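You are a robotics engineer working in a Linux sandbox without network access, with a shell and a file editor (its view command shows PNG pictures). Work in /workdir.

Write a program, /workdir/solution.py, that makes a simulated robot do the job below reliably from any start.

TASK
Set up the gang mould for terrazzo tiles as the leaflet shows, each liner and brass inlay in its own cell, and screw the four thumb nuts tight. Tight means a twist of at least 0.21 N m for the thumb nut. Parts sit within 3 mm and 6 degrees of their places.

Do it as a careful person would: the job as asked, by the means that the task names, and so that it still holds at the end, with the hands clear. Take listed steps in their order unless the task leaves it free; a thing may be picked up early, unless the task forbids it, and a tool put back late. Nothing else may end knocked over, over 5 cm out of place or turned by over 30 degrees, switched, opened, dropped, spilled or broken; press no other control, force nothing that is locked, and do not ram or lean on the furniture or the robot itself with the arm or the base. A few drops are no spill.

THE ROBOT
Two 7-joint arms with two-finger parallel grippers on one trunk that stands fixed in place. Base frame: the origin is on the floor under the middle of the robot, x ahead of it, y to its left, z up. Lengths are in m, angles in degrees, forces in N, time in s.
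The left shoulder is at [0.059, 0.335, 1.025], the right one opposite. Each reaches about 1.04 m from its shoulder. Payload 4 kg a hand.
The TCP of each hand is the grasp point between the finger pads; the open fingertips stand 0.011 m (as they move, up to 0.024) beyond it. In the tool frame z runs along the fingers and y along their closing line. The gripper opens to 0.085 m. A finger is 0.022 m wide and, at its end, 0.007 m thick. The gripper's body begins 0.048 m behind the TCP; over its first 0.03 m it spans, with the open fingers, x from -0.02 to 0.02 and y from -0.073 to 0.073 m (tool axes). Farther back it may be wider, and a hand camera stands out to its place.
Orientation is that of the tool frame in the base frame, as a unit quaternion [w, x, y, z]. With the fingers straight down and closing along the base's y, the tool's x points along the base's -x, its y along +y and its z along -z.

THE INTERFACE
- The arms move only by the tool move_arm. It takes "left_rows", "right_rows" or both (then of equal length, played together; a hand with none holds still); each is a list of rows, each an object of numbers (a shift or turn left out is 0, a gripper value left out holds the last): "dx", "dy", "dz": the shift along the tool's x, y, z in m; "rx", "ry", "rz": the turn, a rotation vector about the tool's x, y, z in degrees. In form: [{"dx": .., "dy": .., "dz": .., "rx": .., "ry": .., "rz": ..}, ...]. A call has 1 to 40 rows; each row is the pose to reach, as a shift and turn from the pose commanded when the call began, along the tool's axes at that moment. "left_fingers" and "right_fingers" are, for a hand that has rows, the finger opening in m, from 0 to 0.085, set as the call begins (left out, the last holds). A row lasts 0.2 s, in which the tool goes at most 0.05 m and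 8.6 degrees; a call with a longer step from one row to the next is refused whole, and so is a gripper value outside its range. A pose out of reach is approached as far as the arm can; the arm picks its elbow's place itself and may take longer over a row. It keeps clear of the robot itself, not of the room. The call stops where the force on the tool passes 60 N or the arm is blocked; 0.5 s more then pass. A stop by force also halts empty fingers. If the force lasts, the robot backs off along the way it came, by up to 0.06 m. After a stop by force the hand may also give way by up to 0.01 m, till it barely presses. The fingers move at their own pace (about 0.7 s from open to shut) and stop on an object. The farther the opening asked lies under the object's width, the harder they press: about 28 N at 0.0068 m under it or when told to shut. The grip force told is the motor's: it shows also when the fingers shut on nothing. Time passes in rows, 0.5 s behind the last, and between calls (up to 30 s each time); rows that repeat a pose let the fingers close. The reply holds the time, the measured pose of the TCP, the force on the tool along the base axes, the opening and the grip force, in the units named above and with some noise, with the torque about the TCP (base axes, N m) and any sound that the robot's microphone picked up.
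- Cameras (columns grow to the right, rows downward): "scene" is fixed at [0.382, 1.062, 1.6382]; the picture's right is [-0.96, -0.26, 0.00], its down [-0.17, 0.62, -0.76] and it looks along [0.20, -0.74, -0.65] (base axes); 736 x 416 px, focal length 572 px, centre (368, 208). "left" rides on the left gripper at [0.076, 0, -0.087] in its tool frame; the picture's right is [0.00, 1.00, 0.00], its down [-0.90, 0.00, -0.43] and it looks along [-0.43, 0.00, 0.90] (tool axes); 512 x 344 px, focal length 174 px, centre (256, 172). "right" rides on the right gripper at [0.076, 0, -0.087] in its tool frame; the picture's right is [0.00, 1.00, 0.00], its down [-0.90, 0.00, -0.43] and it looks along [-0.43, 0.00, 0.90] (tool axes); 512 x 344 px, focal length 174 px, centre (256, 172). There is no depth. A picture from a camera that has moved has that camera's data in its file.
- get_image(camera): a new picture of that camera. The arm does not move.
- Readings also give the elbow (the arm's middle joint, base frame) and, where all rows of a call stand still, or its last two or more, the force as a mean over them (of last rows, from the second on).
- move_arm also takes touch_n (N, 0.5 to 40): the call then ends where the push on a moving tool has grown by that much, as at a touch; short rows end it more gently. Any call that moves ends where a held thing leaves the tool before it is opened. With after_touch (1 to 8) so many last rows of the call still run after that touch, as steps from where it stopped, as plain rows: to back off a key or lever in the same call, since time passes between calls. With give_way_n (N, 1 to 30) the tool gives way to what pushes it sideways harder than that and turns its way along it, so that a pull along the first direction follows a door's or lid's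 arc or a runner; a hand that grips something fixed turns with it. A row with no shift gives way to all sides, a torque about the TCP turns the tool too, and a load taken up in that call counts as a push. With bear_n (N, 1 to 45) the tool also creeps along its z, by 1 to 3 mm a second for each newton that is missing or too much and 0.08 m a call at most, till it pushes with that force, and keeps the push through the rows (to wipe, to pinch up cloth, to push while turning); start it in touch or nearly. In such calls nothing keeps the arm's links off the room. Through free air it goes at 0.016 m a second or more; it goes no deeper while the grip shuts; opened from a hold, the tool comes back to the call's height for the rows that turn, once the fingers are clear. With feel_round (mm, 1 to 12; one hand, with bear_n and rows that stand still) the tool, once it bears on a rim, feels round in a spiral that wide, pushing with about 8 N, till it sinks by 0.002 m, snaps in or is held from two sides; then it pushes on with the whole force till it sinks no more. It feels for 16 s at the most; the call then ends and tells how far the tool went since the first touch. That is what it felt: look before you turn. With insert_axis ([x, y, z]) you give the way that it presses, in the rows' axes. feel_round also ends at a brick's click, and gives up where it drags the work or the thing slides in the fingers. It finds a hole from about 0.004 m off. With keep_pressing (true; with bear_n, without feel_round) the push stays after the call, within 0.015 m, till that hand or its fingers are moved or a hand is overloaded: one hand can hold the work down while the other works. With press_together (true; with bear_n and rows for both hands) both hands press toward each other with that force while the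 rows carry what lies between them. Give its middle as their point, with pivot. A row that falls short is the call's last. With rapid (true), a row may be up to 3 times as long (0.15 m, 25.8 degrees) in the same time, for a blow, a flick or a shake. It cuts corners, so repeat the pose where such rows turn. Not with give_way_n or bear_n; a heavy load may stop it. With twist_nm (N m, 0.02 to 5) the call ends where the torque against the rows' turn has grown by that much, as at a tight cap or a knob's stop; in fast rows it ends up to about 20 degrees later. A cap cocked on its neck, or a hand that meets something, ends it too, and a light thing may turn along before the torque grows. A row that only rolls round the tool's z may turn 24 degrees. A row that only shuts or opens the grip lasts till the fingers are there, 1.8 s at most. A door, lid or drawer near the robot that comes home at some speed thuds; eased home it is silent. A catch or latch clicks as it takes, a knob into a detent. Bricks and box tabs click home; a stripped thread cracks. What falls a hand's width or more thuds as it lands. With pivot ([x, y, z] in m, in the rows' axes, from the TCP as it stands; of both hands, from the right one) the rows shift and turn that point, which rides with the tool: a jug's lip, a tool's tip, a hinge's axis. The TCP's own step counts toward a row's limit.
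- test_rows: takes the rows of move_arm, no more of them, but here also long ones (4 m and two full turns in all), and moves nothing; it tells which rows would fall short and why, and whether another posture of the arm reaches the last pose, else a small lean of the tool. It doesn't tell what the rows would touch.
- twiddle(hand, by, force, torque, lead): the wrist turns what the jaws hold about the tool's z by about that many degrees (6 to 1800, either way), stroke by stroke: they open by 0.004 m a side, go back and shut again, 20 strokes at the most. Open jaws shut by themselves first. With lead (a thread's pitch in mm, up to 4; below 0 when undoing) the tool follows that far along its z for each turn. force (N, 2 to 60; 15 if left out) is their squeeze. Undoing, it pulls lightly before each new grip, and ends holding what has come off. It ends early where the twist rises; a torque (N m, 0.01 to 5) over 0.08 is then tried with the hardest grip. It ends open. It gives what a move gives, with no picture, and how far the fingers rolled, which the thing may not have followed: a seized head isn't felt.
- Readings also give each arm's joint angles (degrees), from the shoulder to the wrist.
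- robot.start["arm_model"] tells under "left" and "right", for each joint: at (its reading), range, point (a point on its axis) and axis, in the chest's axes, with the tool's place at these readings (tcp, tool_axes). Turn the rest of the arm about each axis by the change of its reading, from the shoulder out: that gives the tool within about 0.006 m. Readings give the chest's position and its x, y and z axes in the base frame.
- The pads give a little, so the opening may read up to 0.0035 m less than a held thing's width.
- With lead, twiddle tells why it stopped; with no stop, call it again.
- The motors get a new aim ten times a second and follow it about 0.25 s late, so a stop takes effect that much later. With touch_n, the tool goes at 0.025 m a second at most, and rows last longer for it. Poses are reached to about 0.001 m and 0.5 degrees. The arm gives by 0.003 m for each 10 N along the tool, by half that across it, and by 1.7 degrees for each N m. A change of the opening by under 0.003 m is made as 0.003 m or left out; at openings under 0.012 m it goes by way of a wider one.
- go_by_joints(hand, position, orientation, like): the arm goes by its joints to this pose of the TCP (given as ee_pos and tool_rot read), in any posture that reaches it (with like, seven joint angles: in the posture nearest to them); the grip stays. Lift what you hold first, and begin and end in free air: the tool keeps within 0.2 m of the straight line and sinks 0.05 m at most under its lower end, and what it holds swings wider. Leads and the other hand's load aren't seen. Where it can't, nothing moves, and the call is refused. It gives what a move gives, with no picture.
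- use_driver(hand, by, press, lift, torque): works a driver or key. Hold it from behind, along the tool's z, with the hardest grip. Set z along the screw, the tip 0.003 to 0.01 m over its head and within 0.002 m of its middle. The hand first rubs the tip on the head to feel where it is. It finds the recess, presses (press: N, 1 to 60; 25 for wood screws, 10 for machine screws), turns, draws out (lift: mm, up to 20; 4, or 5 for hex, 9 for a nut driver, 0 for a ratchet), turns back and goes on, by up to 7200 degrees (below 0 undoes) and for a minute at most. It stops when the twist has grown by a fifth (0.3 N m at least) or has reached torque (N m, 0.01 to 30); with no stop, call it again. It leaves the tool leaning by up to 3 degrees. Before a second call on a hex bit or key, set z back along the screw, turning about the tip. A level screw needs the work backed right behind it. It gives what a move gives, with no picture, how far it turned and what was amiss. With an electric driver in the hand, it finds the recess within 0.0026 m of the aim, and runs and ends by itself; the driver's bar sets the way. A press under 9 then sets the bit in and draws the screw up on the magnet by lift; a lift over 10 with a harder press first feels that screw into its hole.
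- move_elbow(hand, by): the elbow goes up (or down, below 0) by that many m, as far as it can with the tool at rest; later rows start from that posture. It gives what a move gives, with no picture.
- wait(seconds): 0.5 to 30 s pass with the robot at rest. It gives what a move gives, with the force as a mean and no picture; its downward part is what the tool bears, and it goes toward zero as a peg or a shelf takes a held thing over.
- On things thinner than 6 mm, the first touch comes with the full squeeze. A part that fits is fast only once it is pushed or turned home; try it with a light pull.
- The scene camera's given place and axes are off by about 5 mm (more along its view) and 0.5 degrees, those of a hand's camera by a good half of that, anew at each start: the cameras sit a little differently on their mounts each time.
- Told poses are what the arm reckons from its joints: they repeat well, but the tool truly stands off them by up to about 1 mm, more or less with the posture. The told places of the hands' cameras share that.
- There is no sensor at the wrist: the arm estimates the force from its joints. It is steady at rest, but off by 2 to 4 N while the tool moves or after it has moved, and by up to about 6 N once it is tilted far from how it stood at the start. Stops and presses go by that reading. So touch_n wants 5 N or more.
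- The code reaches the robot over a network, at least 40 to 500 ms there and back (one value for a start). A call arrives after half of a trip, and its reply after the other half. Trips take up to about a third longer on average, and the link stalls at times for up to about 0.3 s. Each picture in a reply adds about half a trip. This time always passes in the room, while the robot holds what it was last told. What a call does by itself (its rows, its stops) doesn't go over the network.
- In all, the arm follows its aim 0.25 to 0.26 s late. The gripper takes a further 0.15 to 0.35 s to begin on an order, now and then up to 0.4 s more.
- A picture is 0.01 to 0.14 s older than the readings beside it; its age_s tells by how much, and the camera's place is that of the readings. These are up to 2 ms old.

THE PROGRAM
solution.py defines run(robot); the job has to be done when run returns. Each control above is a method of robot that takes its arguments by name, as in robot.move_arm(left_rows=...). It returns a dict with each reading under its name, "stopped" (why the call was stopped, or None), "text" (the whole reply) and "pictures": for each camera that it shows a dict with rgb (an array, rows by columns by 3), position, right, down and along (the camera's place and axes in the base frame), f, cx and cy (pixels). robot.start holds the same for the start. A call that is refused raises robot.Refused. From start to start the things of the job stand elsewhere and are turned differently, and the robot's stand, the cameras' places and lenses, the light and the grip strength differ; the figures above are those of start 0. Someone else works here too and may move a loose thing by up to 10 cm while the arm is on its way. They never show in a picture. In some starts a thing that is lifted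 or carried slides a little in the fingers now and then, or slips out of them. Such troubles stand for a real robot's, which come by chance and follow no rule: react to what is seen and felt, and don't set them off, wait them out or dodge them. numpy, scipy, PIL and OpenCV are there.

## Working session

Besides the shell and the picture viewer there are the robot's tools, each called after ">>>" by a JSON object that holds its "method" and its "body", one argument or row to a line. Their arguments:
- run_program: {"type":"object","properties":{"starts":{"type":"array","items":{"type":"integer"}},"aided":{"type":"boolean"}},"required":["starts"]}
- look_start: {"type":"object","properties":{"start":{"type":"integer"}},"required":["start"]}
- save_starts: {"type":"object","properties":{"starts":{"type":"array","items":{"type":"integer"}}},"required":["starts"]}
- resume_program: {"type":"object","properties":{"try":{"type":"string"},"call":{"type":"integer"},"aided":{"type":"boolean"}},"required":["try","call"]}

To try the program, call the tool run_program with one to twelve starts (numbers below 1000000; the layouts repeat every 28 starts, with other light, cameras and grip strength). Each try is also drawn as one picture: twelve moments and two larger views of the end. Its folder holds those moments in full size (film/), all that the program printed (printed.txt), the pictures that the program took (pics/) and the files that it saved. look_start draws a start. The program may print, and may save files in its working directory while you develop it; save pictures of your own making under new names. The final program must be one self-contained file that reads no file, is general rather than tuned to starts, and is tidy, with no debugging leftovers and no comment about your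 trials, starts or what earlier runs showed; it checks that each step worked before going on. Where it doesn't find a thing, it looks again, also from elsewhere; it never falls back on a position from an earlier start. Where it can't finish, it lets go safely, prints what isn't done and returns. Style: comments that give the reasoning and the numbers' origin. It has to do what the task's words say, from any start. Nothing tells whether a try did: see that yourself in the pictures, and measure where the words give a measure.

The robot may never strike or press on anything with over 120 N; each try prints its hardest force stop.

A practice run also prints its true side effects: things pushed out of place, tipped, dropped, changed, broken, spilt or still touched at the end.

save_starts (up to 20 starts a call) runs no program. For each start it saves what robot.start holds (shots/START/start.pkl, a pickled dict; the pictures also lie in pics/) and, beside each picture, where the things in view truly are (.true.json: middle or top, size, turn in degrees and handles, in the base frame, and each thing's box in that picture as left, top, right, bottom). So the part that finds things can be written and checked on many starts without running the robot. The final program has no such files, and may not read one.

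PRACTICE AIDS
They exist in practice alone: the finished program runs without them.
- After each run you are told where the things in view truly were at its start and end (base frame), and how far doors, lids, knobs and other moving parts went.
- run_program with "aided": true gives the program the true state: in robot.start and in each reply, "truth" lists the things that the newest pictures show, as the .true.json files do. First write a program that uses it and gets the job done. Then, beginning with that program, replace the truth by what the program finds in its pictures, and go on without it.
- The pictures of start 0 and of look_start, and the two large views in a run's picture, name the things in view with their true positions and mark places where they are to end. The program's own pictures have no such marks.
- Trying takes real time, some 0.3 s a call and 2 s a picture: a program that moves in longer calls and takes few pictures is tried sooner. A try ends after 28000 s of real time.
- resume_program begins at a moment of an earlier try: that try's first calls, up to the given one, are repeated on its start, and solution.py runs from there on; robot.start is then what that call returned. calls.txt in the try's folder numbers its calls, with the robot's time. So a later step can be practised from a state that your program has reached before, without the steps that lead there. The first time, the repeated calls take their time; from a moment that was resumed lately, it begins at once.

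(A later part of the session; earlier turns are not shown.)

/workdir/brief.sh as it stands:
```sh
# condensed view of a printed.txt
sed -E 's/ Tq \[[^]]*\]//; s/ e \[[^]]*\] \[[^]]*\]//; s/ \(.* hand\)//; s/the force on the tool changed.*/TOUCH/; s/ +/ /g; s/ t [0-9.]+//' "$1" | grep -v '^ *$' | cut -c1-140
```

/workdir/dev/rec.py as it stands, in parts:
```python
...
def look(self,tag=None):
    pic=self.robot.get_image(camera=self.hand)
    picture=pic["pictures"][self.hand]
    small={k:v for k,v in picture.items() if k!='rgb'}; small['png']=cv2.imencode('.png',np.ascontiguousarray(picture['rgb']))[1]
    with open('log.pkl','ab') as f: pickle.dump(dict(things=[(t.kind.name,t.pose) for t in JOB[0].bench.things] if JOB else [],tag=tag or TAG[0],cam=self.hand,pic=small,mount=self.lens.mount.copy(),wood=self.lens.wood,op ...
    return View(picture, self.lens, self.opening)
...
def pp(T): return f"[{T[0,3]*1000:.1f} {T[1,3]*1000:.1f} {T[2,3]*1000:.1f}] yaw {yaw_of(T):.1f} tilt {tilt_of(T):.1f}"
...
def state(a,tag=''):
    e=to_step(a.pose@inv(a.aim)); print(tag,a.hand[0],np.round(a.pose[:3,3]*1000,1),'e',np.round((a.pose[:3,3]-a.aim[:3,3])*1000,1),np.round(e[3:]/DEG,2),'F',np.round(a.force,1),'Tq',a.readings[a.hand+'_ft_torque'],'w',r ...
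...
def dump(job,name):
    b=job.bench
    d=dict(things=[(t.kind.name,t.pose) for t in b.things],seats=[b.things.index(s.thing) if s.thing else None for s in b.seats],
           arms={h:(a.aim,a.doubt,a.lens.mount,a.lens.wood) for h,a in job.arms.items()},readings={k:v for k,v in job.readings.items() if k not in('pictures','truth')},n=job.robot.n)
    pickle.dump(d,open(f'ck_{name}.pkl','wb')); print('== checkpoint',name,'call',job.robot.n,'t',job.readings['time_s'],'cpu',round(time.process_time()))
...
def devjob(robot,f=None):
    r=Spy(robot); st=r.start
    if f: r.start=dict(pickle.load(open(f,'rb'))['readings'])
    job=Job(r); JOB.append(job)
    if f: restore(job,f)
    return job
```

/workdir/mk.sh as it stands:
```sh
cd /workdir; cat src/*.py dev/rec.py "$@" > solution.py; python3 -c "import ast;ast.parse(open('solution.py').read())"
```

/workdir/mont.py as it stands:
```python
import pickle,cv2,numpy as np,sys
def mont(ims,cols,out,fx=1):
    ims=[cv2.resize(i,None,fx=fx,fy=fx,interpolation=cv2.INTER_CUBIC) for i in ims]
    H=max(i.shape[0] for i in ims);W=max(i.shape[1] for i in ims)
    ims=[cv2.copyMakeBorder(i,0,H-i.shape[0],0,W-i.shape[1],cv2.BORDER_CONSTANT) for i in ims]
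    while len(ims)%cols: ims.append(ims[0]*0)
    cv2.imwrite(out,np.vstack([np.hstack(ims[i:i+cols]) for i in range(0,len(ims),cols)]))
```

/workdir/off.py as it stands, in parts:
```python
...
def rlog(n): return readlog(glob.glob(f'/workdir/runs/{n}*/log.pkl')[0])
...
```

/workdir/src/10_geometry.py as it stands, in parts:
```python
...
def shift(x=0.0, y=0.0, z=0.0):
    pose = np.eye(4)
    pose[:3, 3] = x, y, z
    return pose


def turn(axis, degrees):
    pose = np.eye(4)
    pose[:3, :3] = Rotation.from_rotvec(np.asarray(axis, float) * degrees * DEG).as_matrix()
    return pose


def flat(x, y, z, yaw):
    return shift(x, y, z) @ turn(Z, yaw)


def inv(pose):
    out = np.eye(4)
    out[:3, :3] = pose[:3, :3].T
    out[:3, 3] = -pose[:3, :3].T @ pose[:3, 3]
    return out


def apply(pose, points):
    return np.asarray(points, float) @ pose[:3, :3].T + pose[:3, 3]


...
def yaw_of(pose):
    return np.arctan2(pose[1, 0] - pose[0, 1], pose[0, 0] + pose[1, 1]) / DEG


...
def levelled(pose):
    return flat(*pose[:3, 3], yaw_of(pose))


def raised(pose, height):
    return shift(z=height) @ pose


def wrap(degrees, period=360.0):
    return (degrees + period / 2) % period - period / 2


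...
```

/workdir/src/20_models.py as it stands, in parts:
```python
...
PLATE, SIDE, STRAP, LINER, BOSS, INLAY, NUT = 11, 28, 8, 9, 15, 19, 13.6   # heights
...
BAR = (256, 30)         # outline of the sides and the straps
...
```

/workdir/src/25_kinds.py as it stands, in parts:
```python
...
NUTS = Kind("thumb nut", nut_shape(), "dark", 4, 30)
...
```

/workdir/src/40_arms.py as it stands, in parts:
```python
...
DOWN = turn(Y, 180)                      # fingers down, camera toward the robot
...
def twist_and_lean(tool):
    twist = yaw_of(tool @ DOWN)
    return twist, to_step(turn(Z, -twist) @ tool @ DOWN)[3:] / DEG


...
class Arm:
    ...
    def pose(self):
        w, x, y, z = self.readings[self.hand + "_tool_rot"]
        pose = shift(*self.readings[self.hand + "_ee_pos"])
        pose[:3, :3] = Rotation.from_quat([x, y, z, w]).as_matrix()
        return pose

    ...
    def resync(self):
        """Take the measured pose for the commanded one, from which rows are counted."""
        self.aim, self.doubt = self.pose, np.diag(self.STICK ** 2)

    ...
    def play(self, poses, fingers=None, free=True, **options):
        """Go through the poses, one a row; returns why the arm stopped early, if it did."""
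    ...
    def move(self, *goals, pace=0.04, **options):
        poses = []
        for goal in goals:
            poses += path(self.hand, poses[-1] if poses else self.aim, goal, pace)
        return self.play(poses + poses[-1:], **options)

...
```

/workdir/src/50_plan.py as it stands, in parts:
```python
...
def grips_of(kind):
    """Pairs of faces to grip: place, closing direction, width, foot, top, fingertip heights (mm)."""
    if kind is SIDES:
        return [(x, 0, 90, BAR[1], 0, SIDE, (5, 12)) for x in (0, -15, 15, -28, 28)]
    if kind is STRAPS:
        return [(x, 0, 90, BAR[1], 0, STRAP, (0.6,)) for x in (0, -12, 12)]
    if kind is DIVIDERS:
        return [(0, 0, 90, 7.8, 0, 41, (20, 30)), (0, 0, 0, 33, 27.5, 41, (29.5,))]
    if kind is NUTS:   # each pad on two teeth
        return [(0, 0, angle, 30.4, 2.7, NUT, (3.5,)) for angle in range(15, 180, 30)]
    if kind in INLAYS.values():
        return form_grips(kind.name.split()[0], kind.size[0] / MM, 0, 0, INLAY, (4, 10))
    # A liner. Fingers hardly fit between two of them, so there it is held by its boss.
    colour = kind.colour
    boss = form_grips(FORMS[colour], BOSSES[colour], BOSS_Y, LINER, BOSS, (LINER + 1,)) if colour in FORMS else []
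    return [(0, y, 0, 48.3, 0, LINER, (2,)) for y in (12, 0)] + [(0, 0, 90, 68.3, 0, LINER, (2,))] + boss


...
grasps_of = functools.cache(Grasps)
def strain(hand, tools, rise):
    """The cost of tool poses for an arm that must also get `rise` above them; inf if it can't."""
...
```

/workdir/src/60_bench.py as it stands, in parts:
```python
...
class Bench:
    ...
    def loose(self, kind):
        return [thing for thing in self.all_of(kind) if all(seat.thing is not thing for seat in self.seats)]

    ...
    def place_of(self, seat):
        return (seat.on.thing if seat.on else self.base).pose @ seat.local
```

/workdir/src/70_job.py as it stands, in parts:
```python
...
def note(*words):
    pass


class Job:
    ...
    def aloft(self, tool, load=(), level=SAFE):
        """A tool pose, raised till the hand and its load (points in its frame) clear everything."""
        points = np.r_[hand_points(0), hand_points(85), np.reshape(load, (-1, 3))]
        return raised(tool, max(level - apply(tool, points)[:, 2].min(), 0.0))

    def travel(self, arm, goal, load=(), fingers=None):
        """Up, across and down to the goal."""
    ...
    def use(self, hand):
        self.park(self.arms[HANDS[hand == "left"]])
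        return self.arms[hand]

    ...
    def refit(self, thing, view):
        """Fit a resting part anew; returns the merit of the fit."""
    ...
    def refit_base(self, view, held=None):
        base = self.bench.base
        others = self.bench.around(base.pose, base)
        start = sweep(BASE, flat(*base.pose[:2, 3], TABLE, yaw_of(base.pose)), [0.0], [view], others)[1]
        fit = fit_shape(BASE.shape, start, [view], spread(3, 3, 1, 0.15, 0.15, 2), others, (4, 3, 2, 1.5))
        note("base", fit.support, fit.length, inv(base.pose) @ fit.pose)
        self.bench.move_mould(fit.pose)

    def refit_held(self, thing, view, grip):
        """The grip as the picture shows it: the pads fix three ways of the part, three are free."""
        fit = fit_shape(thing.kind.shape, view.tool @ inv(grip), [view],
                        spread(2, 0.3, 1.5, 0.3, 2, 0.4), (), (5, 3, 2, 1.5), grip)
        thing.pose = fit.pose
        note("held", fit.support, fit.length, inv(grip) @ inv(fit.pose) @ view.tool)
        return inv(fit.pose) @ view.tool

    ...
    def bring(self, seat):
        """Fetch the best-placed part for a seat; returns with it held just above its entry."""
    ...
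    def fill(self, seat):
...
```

```bash
cd /workdir && python3 - <<'E'
import re
s=open('src/50_plan.py').read()
s=s.replace("return [(x, 0, 90, BAR[1], 0, STRAP, (0.6,)) for x in (0, -12, 12)]","return [(x, 0, 90, BAR[1], 0, STRAP, (-1.5, 1)) for x in (0, -12, 12)]")
open('src/50_plan.py','w').write(s)
E
cat > dev/e8.py <<'E'
def run(robot):
    job=devjob(robot,'/workdir/runs/013_start0/ck_13.pkl')
    b=job.bench
    for s in b.seats:
        if s.thing: s.thing.pose=b.place_of(s)
    for s in b.seats[14:16]:
        s.local=raised(s.local,0.003); s.entry-=0.003
    try:
        for i,seat in list(enumerate(job.bench.seats))[14:16]:
            job.fill(seat); seat.local=raised(seat.local,-0.003); seat.thing.pose=b.place_of(seat); dump(job,i)
        seat=b.seats[16]
        arm, thing, grip, carry = job.bring(seat)
        load=apply(inv(grip), thing.kind.corners)
        job.travel(arm, raised(carry.target, 0.02) @ grip, load)
        turned = inv(b.place_of(seat)) @ carry.target
        view=arm.look(); grip=job.refit_held(thing,view,grip); job.refit_base(view)
        tool=b.place_of(seat)@turned@grip
        arm.move(raised(tool, seat.entry + 0.003), pace=0.004); state(arm,'above')
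        arm.move(raised(tool, 0), pace=0.001, touch_n=6); state(arm,'entry %.1f'% ((arm.pose[2, 3] - tool[2, 3]) * 1000))
        arm.look()
        pickle.dump((grip,tool,arm.hand),open('nut.pkl','wb'))
        dump(job,'nut')
    except Trouble as e: print(e)
E
bash mk.sh dev/e8.py
```

```text
(no output)
```

>>> {"method": "resume_program", "body": {
  "try": "runs/013_start0",
  "call": 280
}}

```text
start 0: the program ran to its end; ended at 775 s after 56 calls; force stops 0; side effects: gang nut2 is still touched; picture: runs/014_start0/film.png
truly, at the start (base frame, m): gang mould base middle [0.754, 0.025, 0.767], turned -89.0 degrees; slotted side middle [0.689, 0.262, 0.771], turned 2.0 degrees; clamp strap middle [0.684, 0.434, 0.761], turned 2.0 degrees; slotted side middle [0.688, 0.319, 0.771], turned 2.0 degrees; clamp strap middle [0.686, 0.377, 0.761], turned 2.0 degrees; divider middle [0.585, -0.195, 0.77], turned -90.0 degrees; divider middle [0.635, -0.195, 0.77], turned -90.0 degrees; divider middle [0.685, -0.195, 0.77], turned -90.0 degrees; divider middle [0.735, -0.195, 0.77], turned -90.0 degrees; divider middle [0.785, -0.195, 0.77], turned -90.0 degrees; round inlay middle [0.765, -0.284, 0.758], turned -90.0 degrees; red liner middle [0.531, -0.081, 0.755], turned 14.0 degrees; square inlay middle [0.536, -0.179, 0.755], turned -13.0 degrees; blue liner middle [0.574, 0.166, 0.756], turned -86.0 degrees; green liner middle [0.61, -0.07, 0.755], turned -14.0 degrees; hexagon inlay middle [0.814, -0.287, 0.758], turned -91.0 degrees
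truly, at the end (base frame, m): gang mould base middle [0.723, 0.043, 0.767], turned -89.0 degrees; slotted side middle [0.672, 0.042, 0.765], turned -89.0 degrees; clamp strap middle [0.673, 0.041, 0.783], turned -89.0 degrees; slotted side middle [0.773, 0.044, 0.765], turned 91.0 degrees; clamp strap middle [0.772, 0.044, 0.783], turned -89.0 degrees; divider middle [0.72, 0.159, 0.772], turned -179.0 degrees; divider middle [0.721, 0.101, 0.772], turned -179.0 degrees; divider middle [0.724, 0.043, 0.772], turned -179.0 degrees; divider middle [0.723, -0.015, 0.772], turned -179.0 degrees; divider middle [0.725, -0.073, 0.772], turned 1.0 degrees; round inlay middle [0.72, 0.13, 0.773], turned -103.0 degrees; red liner middle [0.721, 0.129, 0.758], turned -89.0 degrees; square inlay middle [0.713, 0.071, 0.769], turned 2.0 degrees; blue liner middle [0.721, 0.072, 0.758], turned -88.0 degrees; green liner middle [0.724, 0.013, 0.757], turned -89.0 degrees; hexagon inlay middle [0.716, -0.044, 0.769], turned -89.0 degrees
the tool changed by as much 
['the left tool went since the first touch: [0.0028, 0.0025, -0.0114]']
felt 4.8 l [771.5  46.9 811.1] e [0. 0. 0.] [0. 0. 0.] F [-1.9 -0.2  4.7] Tq [0.19, -0.25, 0.09] w 30.0 27.5 t 706.6  3 (left hand): it sank and bears again, or is held from 
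bottom -0.5 l [771.8  47.5 805.8] e [0. 0. 0.] [0. 0. 0.] F [ 0.3 -1.7  0.1] Tq [0.15, -0.38, -0.1] w 30.0 27.5 t 709.0  5 (left hand): the force on the tool changed by as much 
  refit strap 0.59 [-1.79 -0.45  3.49 -0.    0.01  0.27]
  seated [-5.2   2.81  2.96  0.24 -0.14  0.34]
== checkpoint 14 call 308 t 712.1 cpu 17
  plan strap, plain side left True 0.79 5.0 30.0 6.0 6.0
  refit strap 0.6 [ 1.02  1.36  0.21  0.   -0.01  0.08]
gripped l [683.  433.6 781.3] e [ 0.3 -0.1  0.2] [0.09 0.14 0.  ] F [1.4 0.6 1.3] Tq [-0.25, 0.27, 0.06] w 30.0 28.0 t 728.0  
  held 0.78 499.14 [ 0.96 -0.04  1.75  0.03 -0.46 -0.27]
  base 0.5 328.88 [-1.5   3.24  1.83  0.02 -0.04  0.32]
above l [671.6  40.5 820.7] e [ 0.1 -0.4 -0.2] [-0.11  0.23 -0.06] F [-0.6  0.8  0. ] Tq [-0.24, -0.23, -0.01] w 30.0 27.9 t 734.6  
entry 14.0 l [672.1  40.7 819. ] e [0. 0. 0.] [0. 0. 0.] F [-0.8  0.2  1.2] Tq [-0.28, -0.19, 0.06] w 30.0 27.9 t 737.3  9 (left hand): the force on the tool changed by as much 
['the left tool went since the first touch: [0.0008, 0.0017, -0.0118]']
felt 2.2 l [673.4  42.4 807.2] e [0. 0. 0.] [0. 0. 0.] F [-1.1  0.2  3.8] Tq [-0.31, 0.06, 0.23] w 30.0 27.6 t 742.0  3 (left hand): it sank and bears again, or is held from 
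bottom -0.9 l [673.3  42.5 804.1] e [-0.   0.   0.5] [ 0.22  0.03 -0.15] F [1.  0.9 0.7] Tq [0.01, 0.05, 0.03] w 30.0 27.8 t 743.7  
  refit strap 0.63 [ 1.79 -0.9  -0.41  0.   -0.05  0.49]
  seated [ 0.14  0.88 -1.37 -0.05  0.4   0.18]
== checkpoint 15 call 324 t 747.2 cpu 17
  plan thumb nut 1 right True 1.15 15.0 30.4 6.0 6.0
  refit thumb nut 0.6 [-0.19 -0.07 -0.54  0.   -0.    0.15]
gripped r [ 723.8 -408.   770. ] e [ 0.  -0.1  0.5] [-0.26 -0.19  0.19] F [-0.5 -2.6  2.3] Tq [0.24, -0.11, 0.03] w 30.0 28.2 t 763.5  
  held 0.58 173.03 [ 0.94  0.02 -0.93  0.03 -0.29 -0.12]
  base 0.49 521.01 [-0.74  1.39 -1.14 -0.01 -0.11  0.22]
above r [667.9 127.5 827.6] e [ 0.1 -0.1 -0.2] [-0.08  0.02  0.1 ] F [ 0.5 -1.6  1.4] Tq [-0.02, 0.09, 0.27] w 30.0 27.8 t 771.1  
entry 7.7 r [667.3 128.3 824.7] e [0. 0. 0.] [0. 0. 0.] F [-1.2 -1.7  1.5] Tq [0.24, -0.03, 0.26] w 29.6 27.5 t 774.0  10 (right hand): the force on the tool changed by as mu 
== checkpoint nut call 336 t 774.0 cpu 18
```

```bash
cd /workdir && cat > t19.py <<'E'
from off import *
L=rlog('014'); print([(i,l['n'],l['cam']) for i,l in enumerate(L)])
ims=[cv2.resize(L[i]['pic']['rgb'][...,::-1],None,fx=1.5,fy=1.5,interpolation=cv2.INTER_CUBIC) for i in (1,4,-2,-1)]
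mont(ims,2,'v/a.png')
E
python3 t19.py; bash brief.sh runs/014_start0/printed.txt | head -12; tail -5 runs/014_start0/calls.txt | cut -c1-400
```

```text
[(0, 284, 'left'), (1, 289, 'left'), (2, 296, 'left'), (3, 301, 'left'), (4, 308, 'left'), (5, 312, 'left'), (6, 317, 'left'), (7, 324, 'left'), (8, 328, 'right'), (9, 333, 'right'), (10, 336, 'right')]
 plan strap, pin side left False 0.85 -0.0 30.0 6.0 6.0
 refit strap 0.62 [ 0.99 0.82 0.62 0. -0.04 -0.05]
gripped l [686. 376.8 783.7] F [1.9 0.6 3. ] w 30.0 27.4 
 held 0.68 527.29 [-0.26 0.03 -2.66 -0.02 0.72 0.17]
set down l [562.3 61. 775.5] F [1.1 0.7 2.8] w 30.0 27.9 
 plan strap, pin side left True 4.05 30.0 30.0 6.0 6.0
 refit strap 0.61 [ 1.37 -0.1 0.67 0. -0.01 -0.25]
gripped l [562.2 64.1 776.5] F [-2. -0.6 2.2] w 30.0 27.5 
 held 0.83 432.05 [ 0.49 -0.04 1.86 0.12 0.33 -0.28]
 base 0.49 304.1 [ 3.99 -3.73 -0.09 -0.02 0.01 -0.43]
above l [768. 43.7 822.5] F [-2.1 0.2 -1. ] w 30.0 28.1 
entry 16.2 l [768.8 44.3 822.5] F [-1.7 0.2 1.3] w 30.0 27.9 6: TOUCH
332 768.6 s move_arm
333 769.1 s get_image
334 771.1 s move_arm
335 774.0 s move_arm
336 774.4 s get_image
```

View /workdir/v/a.png

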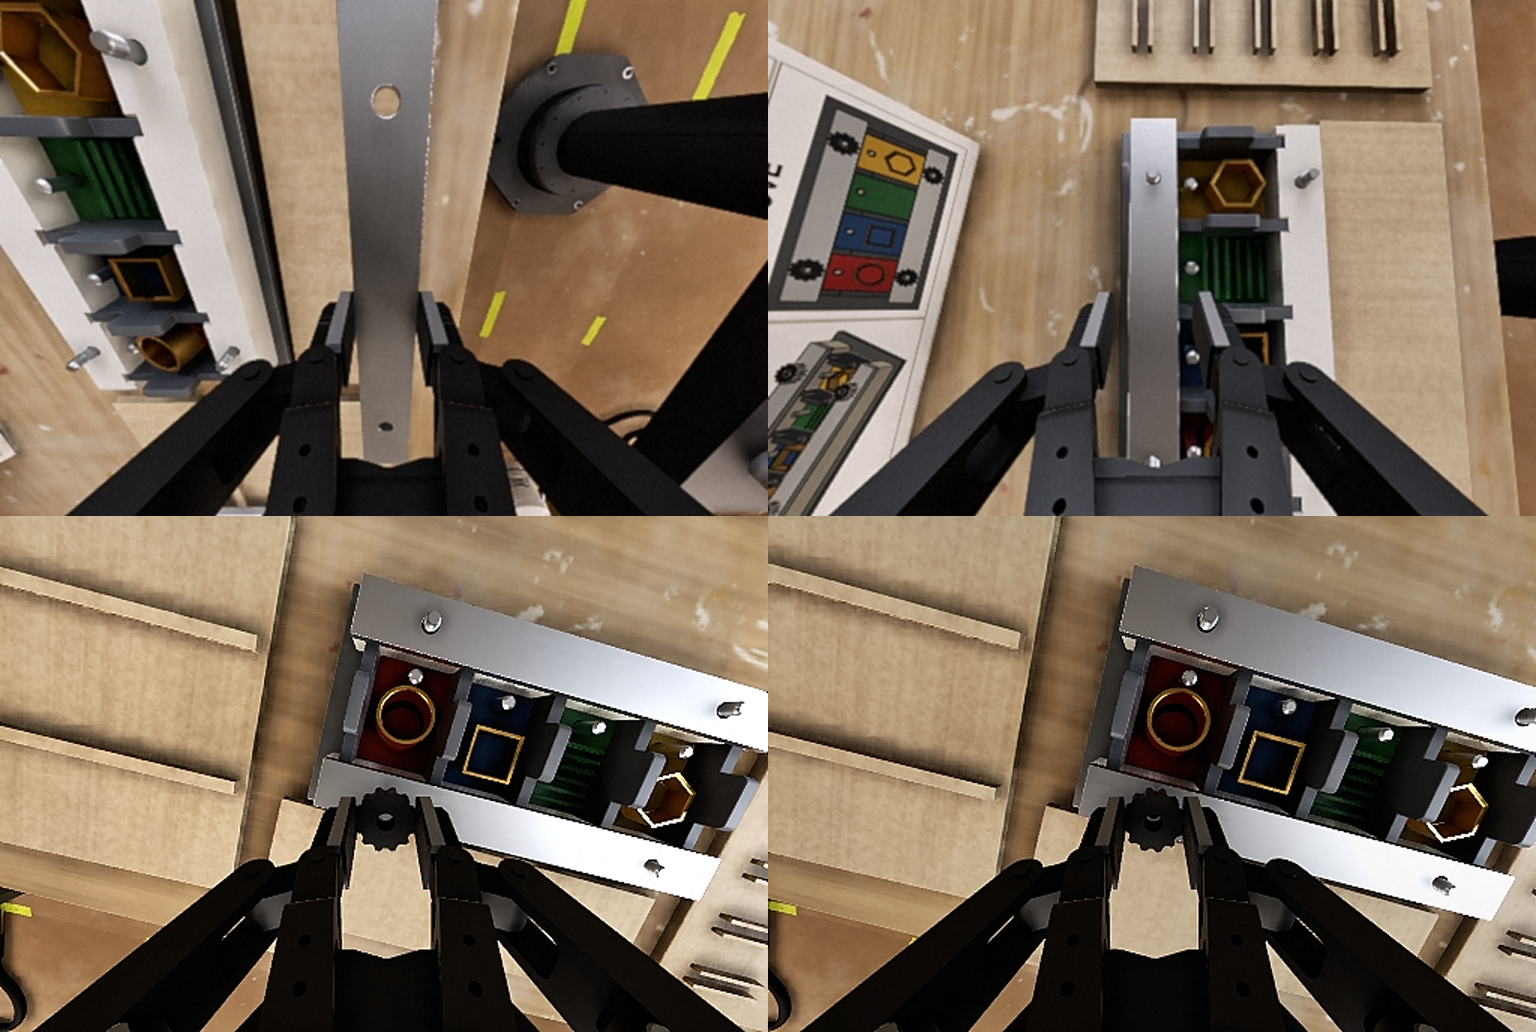

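```bash
cd /workdir && cat > dev/e9.py <<'E'
def run(robot):
    job=devjob(robot,'/workdir/runs/014_start0/ck_nut.pkl')
    grip,tool,hand=pickle.load(open('/workdir/runs/014_start0/nut.pkl','rb'))
    arm=job.arms[hand]
    H=lambda: 'h %.2f xy %s'%((arm.pose@inv(grip))[2,3]*1000-787, np.round((arm.pose@inv(grip))[:2,3]*1000,1))
    state(arm,H())
    arm.play([arm.aim] * 3, bear_n=8, feel_round=4, insert_axis=(-arm.aim[2, :3]).tolist())
    print(job.readings['text'])
    state(arm,H())
    nut=levelled(arm.pose@inv(grip))
    for k in range(3):
        a=[nut@turn(Z,-40*k-8*i)@grip for i in range(1,6)]
        a=[raised(p,arm.aim[2,3]-p[2,3]) for p in a]
        arm.play(a+a[-1:]*2,bear_n=6); state(arm,H())
    arm.look()
    arm.play([arm.aim]*2,0.045); state(arm,H())
    arm.look()
    dump(job,'n2')
E
bash mk.sh dev/e9.py
```

```text
(no output)
```

>>> {"method": "resume_program", "body": {
  "try": "runs/014_start0",
  "call": 336
}}

```text
start 0: the program crashed; ended at 796 s after 4 calls; force stops 0; side effects: gang nut2 is still touched; picture: runs/015_start0/film.png
truly, at the start (base frame, m): gang mould base middle [0.754, 0.025, 0.767], turned -89.0 degrees; slotted side middle [0.689, 0.262, 0.771], turned 2.0 degrees; clamp strap middle [0.684, 0.434, 0.761], turned 2.0 degrees; slotted side middle [0.688, 0.319, 0.771], turned 2.0 degrees; clamp strap middle [0.686, 0.377, 0.761], turned 2.0 degrees; divider middle [0.585, -0.195, 0.77], turned -90.0 degrees; divider middle [0.635, -0.195, 0.77], turned -90.0 degrees; divider middle [0.685, -0.195, 0.77], turned -90.0 degrees; divider middle [0.735, -0.195, 0.77], turned -90.0 degrees; divider middle [0.785, -0.195, 0.77], turned -90.0 degrees; round inlay middle [0.765,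 -0.284, 0.758], turned -90.0 degrees; red liner middle [0.531, -0.081, 0.755], turned 14.0 degrees; square inlay middle [0.536, -0.179, 0.755], turned -13.0 degrees; blue liner middle [0.574, 0.166, 0.756], turned -86.0 degrees; green liner middle [0.61, -0.07, 0.755], turned -14.0 degrees; hexagon inlay middle [0.814, -0.287, 0.758], turned -91.0 degrees
truly, at the end (base frame, m): gang mould base middle [0.722, 0.043, 0.767], turned -89.0 degrees; slotted side middle [0.672, 0.042, 0.765], turned -89.0 degrees; clamp strap middle [0.673, 0.041, 0.783], turned -89.0 degrees; slotted side middle [0.773, 0.044, 0.765], turned 91.0 degrees; clamp strap middle [0.772, 0.044, 0.783], turned -89.0 degrees; divider middle [0.72, 0.158, 0.772], turned -179.0 degrees; divider middle [0.72, 0.1, 0.772], turned -179.0 degrees; divider middle [0.724, 0.043, 0.772], turned -179.0 degrees; divider middle [0.723, -0.015, 0.772], turned -179.0 degrees; divider middle [0.725, -0.073, 0.772], turned 1.0 degrees; round inlay middle [0.719, 0.129, 0.773], turned -103.0 degrees; red liner middle [0.721, 0.129, 0.758], turned -89.0 degrees; square inlay middle [0.713, 0.071, 0.769], turned 2.0 degrees; blue liner middle [0.721, 0.072, 0.758], turned -88.0 degrees; green liner middle [0.723, 0.013, 0.757], turned -89.0 degrees; hexagon inlay middle [0.716, -0.044, 0.769], turned -89.0 degrees
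h 7.46 xy [670.4 129.3] r [667.3 128.3 824.7] e [0. 0. 0.] [0. 0. 0.] F [-1.2 -1.7  1.5] Tq [0.24, -0.03, 0.26] w 29.6 27.5 t 774.0  10 (right hand): the force on the tool changed by as mu 
time_s: 792.1
left_ee_pos: [0.499, 0.5203, 0.9483]
left_tool_rot: [0.001, 0.965, -0.261, 0.002]
left_force: [1.6, 0.3, -0.9]
left_mean force: [1.42, 0.29, -0.99]
left_ft_torque: [-0.14, 0.16, 0.11]
left_gripper_width: 0.0384
left_gripper_force: 0.1
left_joint angles: [-28.2, 28.1, -6.8, 88.3, 3.3, 63.7, 50.8]
left_elbow: [0.2321, 0.4278, 1.3961]
right_ee_pos: [0.6687, 0.1289, 0.8227]
right_tool_rot: [-0.009, 0.984, 0.124, 0.129]
right_force: [-8.2, 7.8, 7.3]
right_mean force: [-2.71, -2.67, 8.0]
right_ft_torque: [0.36, -0.18, 0.24]
right_gripper_width: 0.0288
right_gripper_force: 27.8
right_joint angles: [43.7, 66.6, 14.5, 36.8, -7.0, 64.2, -22.6]
right_elbow: [0.3441, -0.0669, 1.1902]
right joints allow a turn about the tool's z of: [160.0, -210.0]
the right tool went since the first touch: [0.0014, 0.0008, -0.002]
chest position: [-0.0001, 0.0002, 1.0249]
chest axes: [[1.0, 0.0, 0.0003], [0.0, 1.0, -0.0002], [-0.0003, 0.0002, 1.0]]
h 5.45 xy [671.9 129.3] r [668.7 128.9 822.7] e [0. 0. 0.] [0. 0. 0.] F [-2.7 -2.7  8. ] Tq [0.36, -0.18, 0.24] w 28.8 27.8 t 792.1  
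h 4.84 xy [671.8 128.4] r [669.  129.6 822.1] e [0. 0. 0.] [0. 0. 0.] F [-2.  12.8  1.8] Tq [0.45, 0.0, 0.27] w 28.8 28.0 t 794.5  
h 4.85 xy [672.  128.5] r [669.  129.7 822.1] e [0. 0. 0.] [0. 0. 0.] F [-1.  13.2  1.1] Tq [0.43, -0.1, 0.2] w 28.8 28.0 t 795.6  
REFUSED move_arm row 1 steps farther than a row can; nothing moved
Traceback (most recent call last):
  File "solution.py", line 1641, in run
    arm.play(a+a[-1:]*2,bear_n=6); state(arm,H())
    ~~~~~~~~^^^^^^^^^^^^^^^^^^^^^
  File "solution.py", line 932, in play
    stopped = self.note(self.robot.move_arm(**options))
                        ~~~~~~~~~~~~~~~~~~~^^^^^^^^^^^
  File "solution.py", line 1589, in g
    try: s.last=f(**kw)
                ~^^^^^^
Refused: row 1 steps farther than a row can; nothing moved
```

```bash
cd /workdir && cat > dev/e9.py <<'E'
def run(robot):
    job=devjob(robot,'/workdir/runs/014_start0/ck_nut.pkl')
    grip,tool,hand=pickle.load(open('/workdir/runs/014_start0/nut.pkl','rb'))
    arm=job.arms[hand]
    H=lambda: 'h %.2f xy %s'%((arm.pose@inv(grip))[2,3]*1000-787, np.round((arm.pose@inv(grip))[:2,3]*1000,1))
    arm.move(raised(arm.aim,0.002))
    arm.move(shift(0.0015,0,0)@arm.aim); state(arm,H())
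    arm.move(raised(arm.aim,-0.008),pace=0.001,touch_n=6); state(arm,H())
    nut=levelled(arm.pose@inv(grip))
    arm.play([arm.aim]*2,0.040); state(arm,H())
    arm.move(job.aloft(arm.aim,level=0.83))
    arm.look()
    arm=job.use('left')
    th=job.bench.loose(NUTS); th=min(th,key=lambda t:np.linalg.norm(t.middle-nut[:3,3])); 
    th.pose=nut
    G=grasps_of(NUTS); c=strain('left',nut@G.tools,0.03)+G.costs+np.array([abs(twist_and_lean(t)[1][1]) for t in G.tools]); grip=G.tools[c.argmin()]
    job.travel(arm,raised(nut@grip,0.02),fingers=0.06)
    job.refit(th,arm.look()); print(pp(th.pose))
    nut=flat(*th.pose[:2,3],nut[2,3],yaw_of(th.pose))
    arm.move(nut@grip,pace=0.004,fingers=0.04); state(arm,H())
    arm.play([arm.aim],0.0,free=False); state(arm,H())
    pickle.dump((grip,nut),open('nut.pkl','wb'))
    dump(job,'n2')
    for by in (90,360):
        r=job.robot.twiddle(hand='left',by=by,force=20,lead=1.25); arm.note(r); arm.resync()
        print([l for l in r['text'].split('\n') if not l.startswith(('right','chest','left_'))]); state(arm,H())
        v=arm.look(); job.refit(th,v); print(pp(th.pose))
    dump(job,'n3')
E
bash mk.sh dev/e9.py
```

```text
(no output)
```

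>>> {"method": "resume_program", "body": {
  "try": "runs/014_start0",
  "call": 336
}}

```text
start 0: the program ran to its end; ended at 842 s after 16 calls; force stops 0; side effects: none; picture: runs/016_start0/film.png
truly, at the start (base frame, m): gang mould base middle [0.754, 0.025, 0.767], turned -89.0 degrees; slotted side middle [0.689, 0.262, 0.771], turned 2.0 degrees; clamp strap middle [0.684, 0.434, 0.761], turned 2.0 degrees; slotted side middle [0.688, 0.319, 0.771], turned 2.0 degrees; clamp strap middle [0.686, 0.377, 0.761], turned 2.0 degrees; divider middle [0.585, -0.195, 0.77], turned -90.0 degrees; divider middle [0.635, -0.195, 0.77], turned -90.0 degrees; divider middle [0.685, -0.195, 0.77], turned -90.0 degrees; divider middle [0.735, -0.195, 0.77], turned -90.0 degrees; divider middle [0.785, -0.195, 0.77], turned -90.0 degrees; round inlay middle [0.765, -0.284, 0.758], turned -90.0 degrees; red liner middle [0.531, -0.081, 0.755], turned 14.0 degrees; square inlay middle [0.536, -0.179, 0.755], turned -13.0 degrees; blue liner middle [0.574, 0.166, 0.756], turned -86.0 degrees; green liner middle [0.61, -0.07, 0.755], turned -14.0 degrees; hexagon inlay middle [0.814, -0.287, 0.758], turned -91.0 degrees
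truly, at the end (base frame, m): gang mould base middle [0.723, 0.043, 0.767], turned -89.0 degrees; slotted side middle [0.672, 0.042, 0.765], turned -89.0 degrees; clamp strap middle [0.673, 0.041, 0.783], turned -89.0 degrees; slotted side middle [0.773, 0.044, 0.765], turned 91.0 degrees; clamp strap middle [0.772, 0.044, 0.783], turned -89.0 degrees; divider middle [0.72, 0.158, 0.772], turned -179.0 degrees; divider middle [0.721, 0.101, 0.772], turned -179.0 degrees; divider middle [0.724, 0.043, 0.772], turned -179.0 degrees; divider middle [0.723, -0.015, 0.772], turned -179.0 degrees; round inlay middle [0.719, 0.129, 0.773], turned -103.0 degrees; red liner middle [0.721, 0.129, 0.758], turned -89.0 degrees; square inlay middle [0.713, 0.071, 0.769], turned 2.0 degrees; blue liner middle [0.721, 0.072, 0.758], turned -88.0 degrees; green liner middle [0.724, 0.013, 0.757], turned -89.0 degrees; thumb nut middle [0.536, -0.36, 0.752], turned -18.0 degrees; thumb nut middle [0.76, -0.475, 0.747], turned 102.0 degrees
h 9.25 xy [671.3 129.3] r [668.3 128.4 826.5] e [-0.4  0.1  0.3] [-0.04  0.07  0.03] F [-3.4 -2.   0.7] Tq [0.27, -0.03, 0.13] w 29.1 27.6 t 778.7  
h 7.65 xy [671.3 129.5] r [668.3 128.6 824.9] e [0. 0. 0.] [0. 0. 0.] F [-3.8 -2.   0.9] Tq [0.32, -0.01, 0.15] w 29.1 27.9 t 781.4  9 (right hand): the force on the tool changed by as muc 
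h 6.85 xy [673.2 128.5] r [670.2 127.6 824.1] e [ 0.9 -0.5 -0.4] [0. 0. 0.] F [-1.8 -2.5  0.4] Tq [0.38, -0.14, 0.21] w 40.4 0.0 t 783.2  
  refit thumb nut 0.65 [ 1.16 -2.48 -1.7  -0.   -0.   -8.75]
[669.8 127.2 793.0] yaw -67.2 tilt 0.0
h 7.59 xy [670.3 127.6] l [670.3 127.7 821.8] e [ 0.2  0.3 -0. ] [-0.09 -0.03  0.06] F [-0.1 -0.8  1.8] Tq [0.16, -0.01, 0.13] w 40.4 0.1 t 799.0  
h 7.89 xy [670.2 127.8] l [670.2 127.9 822.1] e [0.1 0.5 0.3] [-0.09 -0.03  0.06] F [ 0.  -0.7  1.8] Tq [0.24, 0.14, 0.12] w 29.6 27.9 t 800.5  
== checkpoint n2 call 348 t 800.5 cpu 1
['time_s: 808.0', 'fingers rolled: 90.0', 'strokes: 2']
h 7.29 xy [670.2 129.8] l [670.1 129.8 821.5] e [0. 0. 0.] [0. 0. 0.] F [ 0.3 -1.6  0.8] Tq [0.18, -0.16, 0.09] w 44.8 0.1 t 808.0  
  refit thumb nut 0.52 [-2.3   0.54  0.23  0.   -0.   -1.34]
[669.4 129.5 793.2] yaw -68.5 tilt 0.0
['time_s: 841.5', 'fingers rolled: 360.0', 'strokes: 4']
h 5.59 xy [671.6 129.4] l [671.8 129.3 819.8] e [0. 0. 0.] [0. 0. 0.] F [-0.1  0.1  0.6] Tq [-0.05, -0.18, 0.04] w 44.8 0.1 t 841.5  
  refit thumb nut 0.54 [-0.01 -0.12 -1.16  0.   -0.   -1.15]
[669.3 129.5 792.0] yaw -69.7 tilt 0.0
== checkpoint n3 call 352 t 841.5 cpu 1
```

```bash
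cd /workdir && cat > t19.py <<'E'
from off import *
L=rlog('016'); print([(i,l['n'],l['cam']) for i,l in enumerate(L)])
ims=[cv2.resize(l['pic']['rgb'][110:250,186:326,::-1],None,fx=5,fy=5,interpolation=cv2.INTER_CUBIC) for l in L]
mont(ims,2,'v/a.png')
E
python3 t19.py
cat > dev/e9.py <<'E'
def run(robot):
    job=devjob(robot,'/workdir/runs/016_start0/ck_n3.pkl')
    grip,nut=pickle.load(open('/workdir/runs/016_start0/nut.pkl','rb'))
    arm=job.arms['left']
    th=min(job.bench.loose(NUTS),key=lambda t:np.linalg.norm(t.middle-nut[:3,3])); 
    H=lambda: 'h %.2f xy %s'%((arm.pose@inv(grip))[2,3]*1000-787, np.round((arm.pose@inv(grip))[:2,3]*1000,1))
    for by in (720,720,720):
        r=job.robot.twiddle(hand='left',by=by,force=20,lead=1.25); arm.note(r); arm.resync()
        print([l for l in r['text'].split('\n') if not l.startswith(('right','chest','left_'))]); state(arm,H())
        v=arm.look(); job.refit(th,v); print(pp(th.pose))
        if r['stopped']: print(r['stopped']); break
    dump(job,'n4')
E
bash mk.sh dev/e9.py
```

```text
[(0, 342, 'right'), (1, 346, 'left'), (2, 350, 'left'), (3, 352, 'left')]
```

View /workdir/v/a.png

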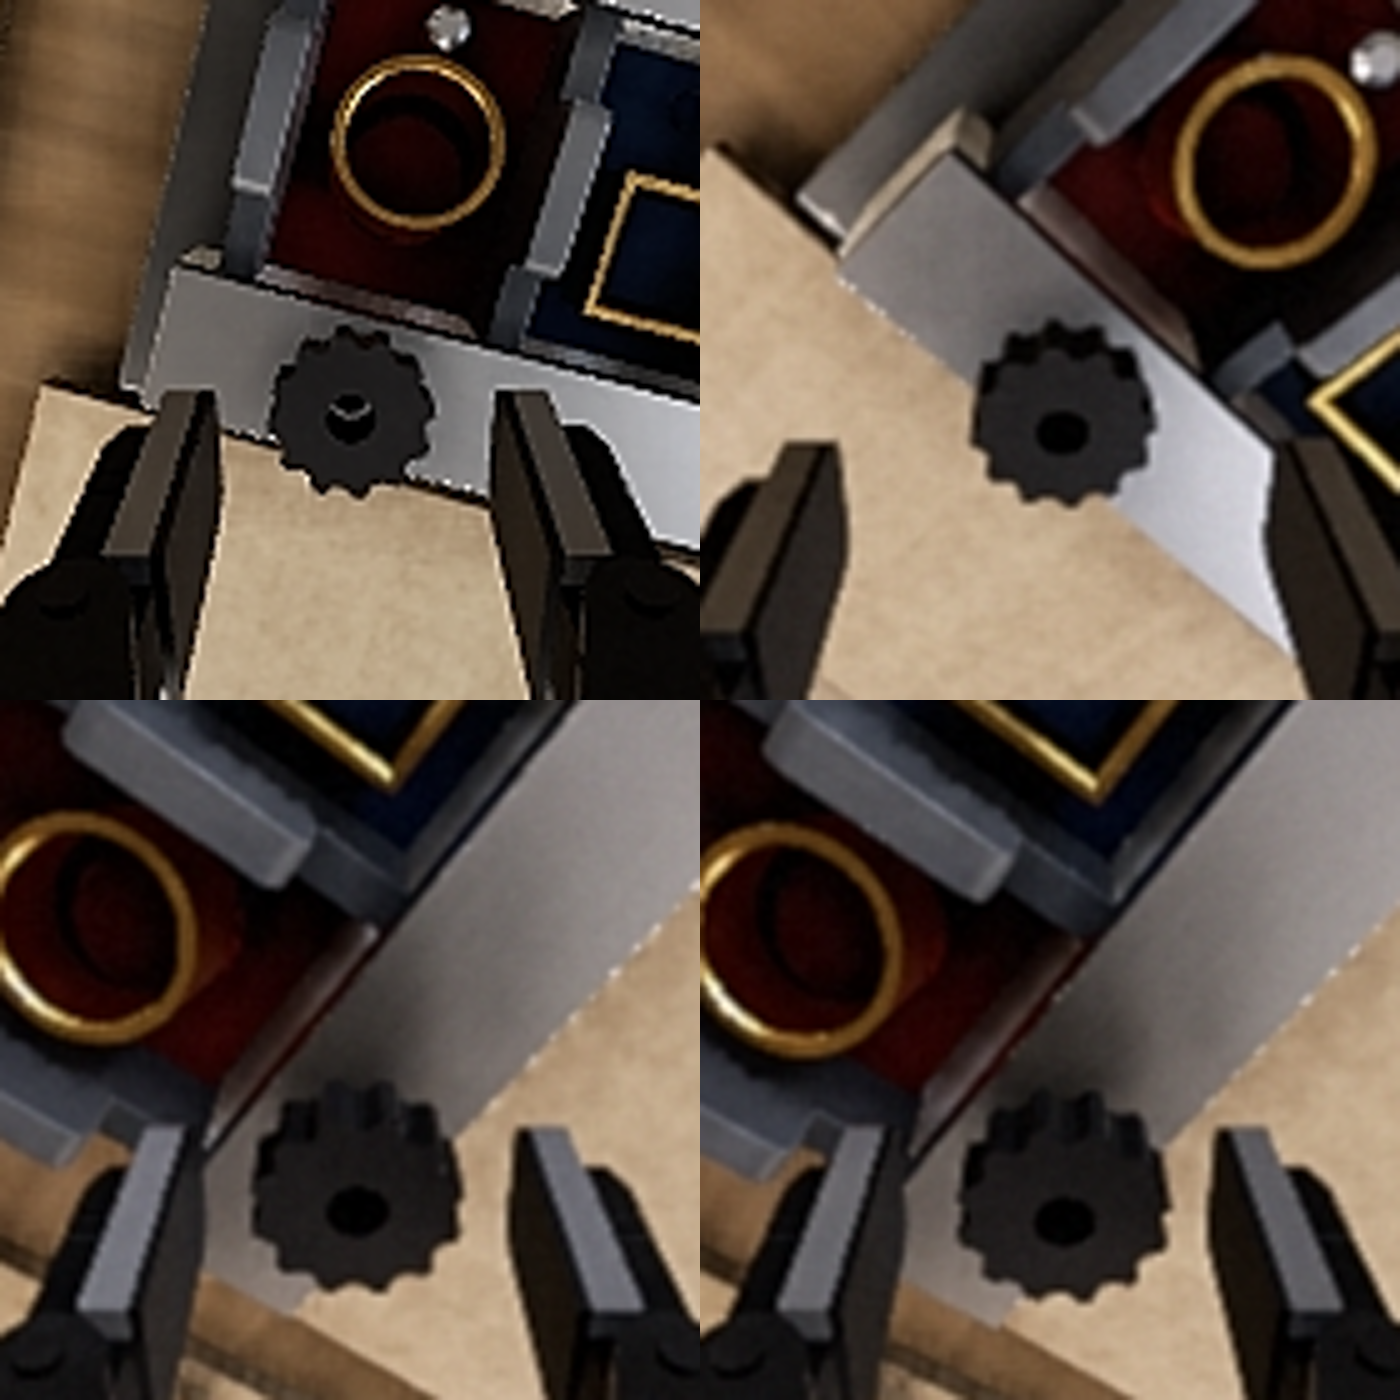

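>>> {"method": "resume_program", "body": {
  "try": "runs/016_start0",
  "call": 352
}}

```text
start 0: the program ran to its end; ended at 1003 s after 6 calls; force stops 0; side effects: none; picture: runs/017_start0/film.png
truly, at the start (base frame, m): gang mould base middle [0.754, 0.025, 0.767], turned -89.0 degrees; slotted side middle [0.689, 0.262, 0.771], turned 2.0 degrees; clamp strap middle [0.684, 0.434, 0.761], turned 2.0 degrees; slotted side middle [0.688, 0.319, 0.771], turned 2.0 degrees; clamp strap middle [0.686, 0.377, 0.761], turned 2.0 degrees; divider middle [0.585, -0.195, 0.77], turned -90.0 degrees; divider middle [0.635, -0.195, 0.77], turned -90.0 degrees; divider middle [0.685, -0.195, 0.77], turned -90.0 degrees; divider middle [0.735, -0.195, 0.77], turned -90.0 degrees; divider middle [0.785, -0.195, 0.77], turned -90.0 degrees; round inlay middle [0.765, -0.284, 0.758], turned -90.0 degrees; red liner middle [0.531, -0.081, 0.755], turned 14.0 degrees; square inlay middle [0.536, -0.179, 0.755], turned -13.0 degrees; blue liner middle [0.574, 0.166, 0.756], turned -86.0 degrees; green liner middle [0.61, -0.07, 0.755], turned -14.0 degrees; hexagon inlay middle [0.814, -0.287, 0.758], turned -91.0 degrees
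truly, at the end (base frame, m): gang mould base middle [0.723, 0.043, 0.767], turned -89.0 degrees; slotted side middle [0.672, 0.042, 0.765], turned -89.0 degrees; clamp strap middle [0.673, 0.041, 0.783], turned -89.0 degrees; slotted side middle [0.773, 0.044, 0.765], turned 91.0 degrees; clamp strap middle [0.772, 0.044, 0.783], turned -89.0 degrees; divider middle [0.72, 0.159, 0.772], turned -179.0 degrees; divider middle [0.721, 0.101, 0.772], turned -179.0 degrees; divider middle [0.724, 0.043, 0.772], turned -179.0 degrees; divider middle [0.723, -0.015, 0.772], turned -179.0 degrees; round inlay middle [0.719, 0.128, 0.773], turned -104.0 degrees; red liner middle [0.721, 0.129, 0.758], turned -89.0 degrees; square inlay middle [0.713, 0.071, 0.769], turned 2.0 degrees; blue liner middle [0.721, 0.072, 0.758], turned -88.0 degrees; green liner middle [0.724, 0.013, 0.757], turned -89.0 degrees; hexagon inlay middle [0.716, -0.044, 0.769], turned -89.0 degrees; yellow liner middle [0.725, -0.044, 0.758], turned -89.0 degrees
['time_s: 902.7', 'fingers rolled: 720.0', 'strokes: 6']
h 3.19 xy [670.8 128.7] l [671.1 128.8 817.4] e [0. 0. 0.] [0. 0. 0.] F [0.5 0.9 0.2] Tq [-0.08, 0.12, -0.03] w 44.8 0.1 t 902.7  
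  refit thumb nut 0.44 [ 0.56  0.22 -2.14  0.   -0.   -2.16]
[669.7 129.0 789.9] yaw -71.8 tilt 0.0
['time_s: 963.9', 'fingers rolled: 720.0', 'strokes: 6']
h 1.30 xy [670.8 129. ] l [671.4 129.1 815.5] e [0. 0. 0.] [0. 0. 0.] F [-0.8 -0.2  0.2] Tq [-0.16, -0.15, 0.12] w 44.4 0.0 t 963.9  
  refit thumb nut 0.46 [ 0.41 -0.1  -1.94  0.   -0.   -4.97]
[669.8 128.6 787.9] yaw -76.8 tilt 0.0
['time_s: 1001.8', 'fingers rolled: 263.0', 'strokes: 5', 'stopped: it turns too hard, or the strokes slip, at about 0.46 N m']
h 0.90 xy [670.8 129. ] l [671.5 129.2 815.1] e [0. 0. 0.] [0. 0. 0.] F [ 1.   0.  -1.1] Tq [-0.06, -0.05, 0.12] w 44.4 0.1 t 1001.8 it turns too hard, or the strokes slip, at about 0.46 N m 
  refit thumb nut 0.61 [ 0.12 -0.13 -1.21  0.   -0.    4.19]
[669.7 128.5 786.7] yaw -72.6 tilt 0.0
it turns too hard, or the strokes slip, at about 0.46 N m
== checkpoint n4 call 358 t 1001.8 cpu 1
```

```bash
cd /workdir && cat > dev/e9.py <<'E'
def run(robot):
    job=devjob(robot,'/workdir/runs/017_start0/ck_n4.pkl')
    grip,nut=pickle.load(open('/workdir/runs/016_start0/nut.pkl','rb'))
    arm=job.arms['left']
    th=min(job.bench.loose(NUTS),key=lambda t:np.linalg.norm(t.middle-nut[:3,3])); 
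    r=job.robot.get_image(camera='left'); print([t for t in r.get('truth',[]) if 'nut' in t['name']])
    def S(tag): print(tag,'yaw %.1f lag %.2f Tz %.2f w %.1f F %s'%(yaw_of(arm.pose@DOWN),wrap(yaw_of(arm.pose@DOWN)-yaw_of(arm.aim@DOWN)),arm.readings['left_ft_torque'][2],arm.opening*1000,np.round(arm.force,0)),arm.readings['stopped'] or '',[l for l in arm.readings['text'].split('\n') if 'sound' in l or 'hear' in l] or '')
    def roll(a,n=1,**k): 
        p=arm.aim; arm.play([p@turn(Z,a*(i+1)/n) for i in range(n)]+[p@turn(Z,a)]*2,free=False,**k)
    roll(-60,8); S('back')
    arm.play([arm.aim],0.0,free=False); S('grip'); arm.look()
    for i in range(8): roll(3); S(i)
    arm.look()
    for i in range(4): roll(8); S(i)
    arm.look()
    r=job.robot.get_image(camera='left'); print([t for t in r.get('truth',[]) if 'nut' in t['name']])
    for i in range(6): roll(-8); S(i)
    arm.look()
    for i in range(12): roll(4); S(i)
    arm.look()
    arm.play([arm.aim],0.04,free=False); S('open'); arm.look()
E
bash mk.sh dev/e9.py
```

```text
(no output)
```

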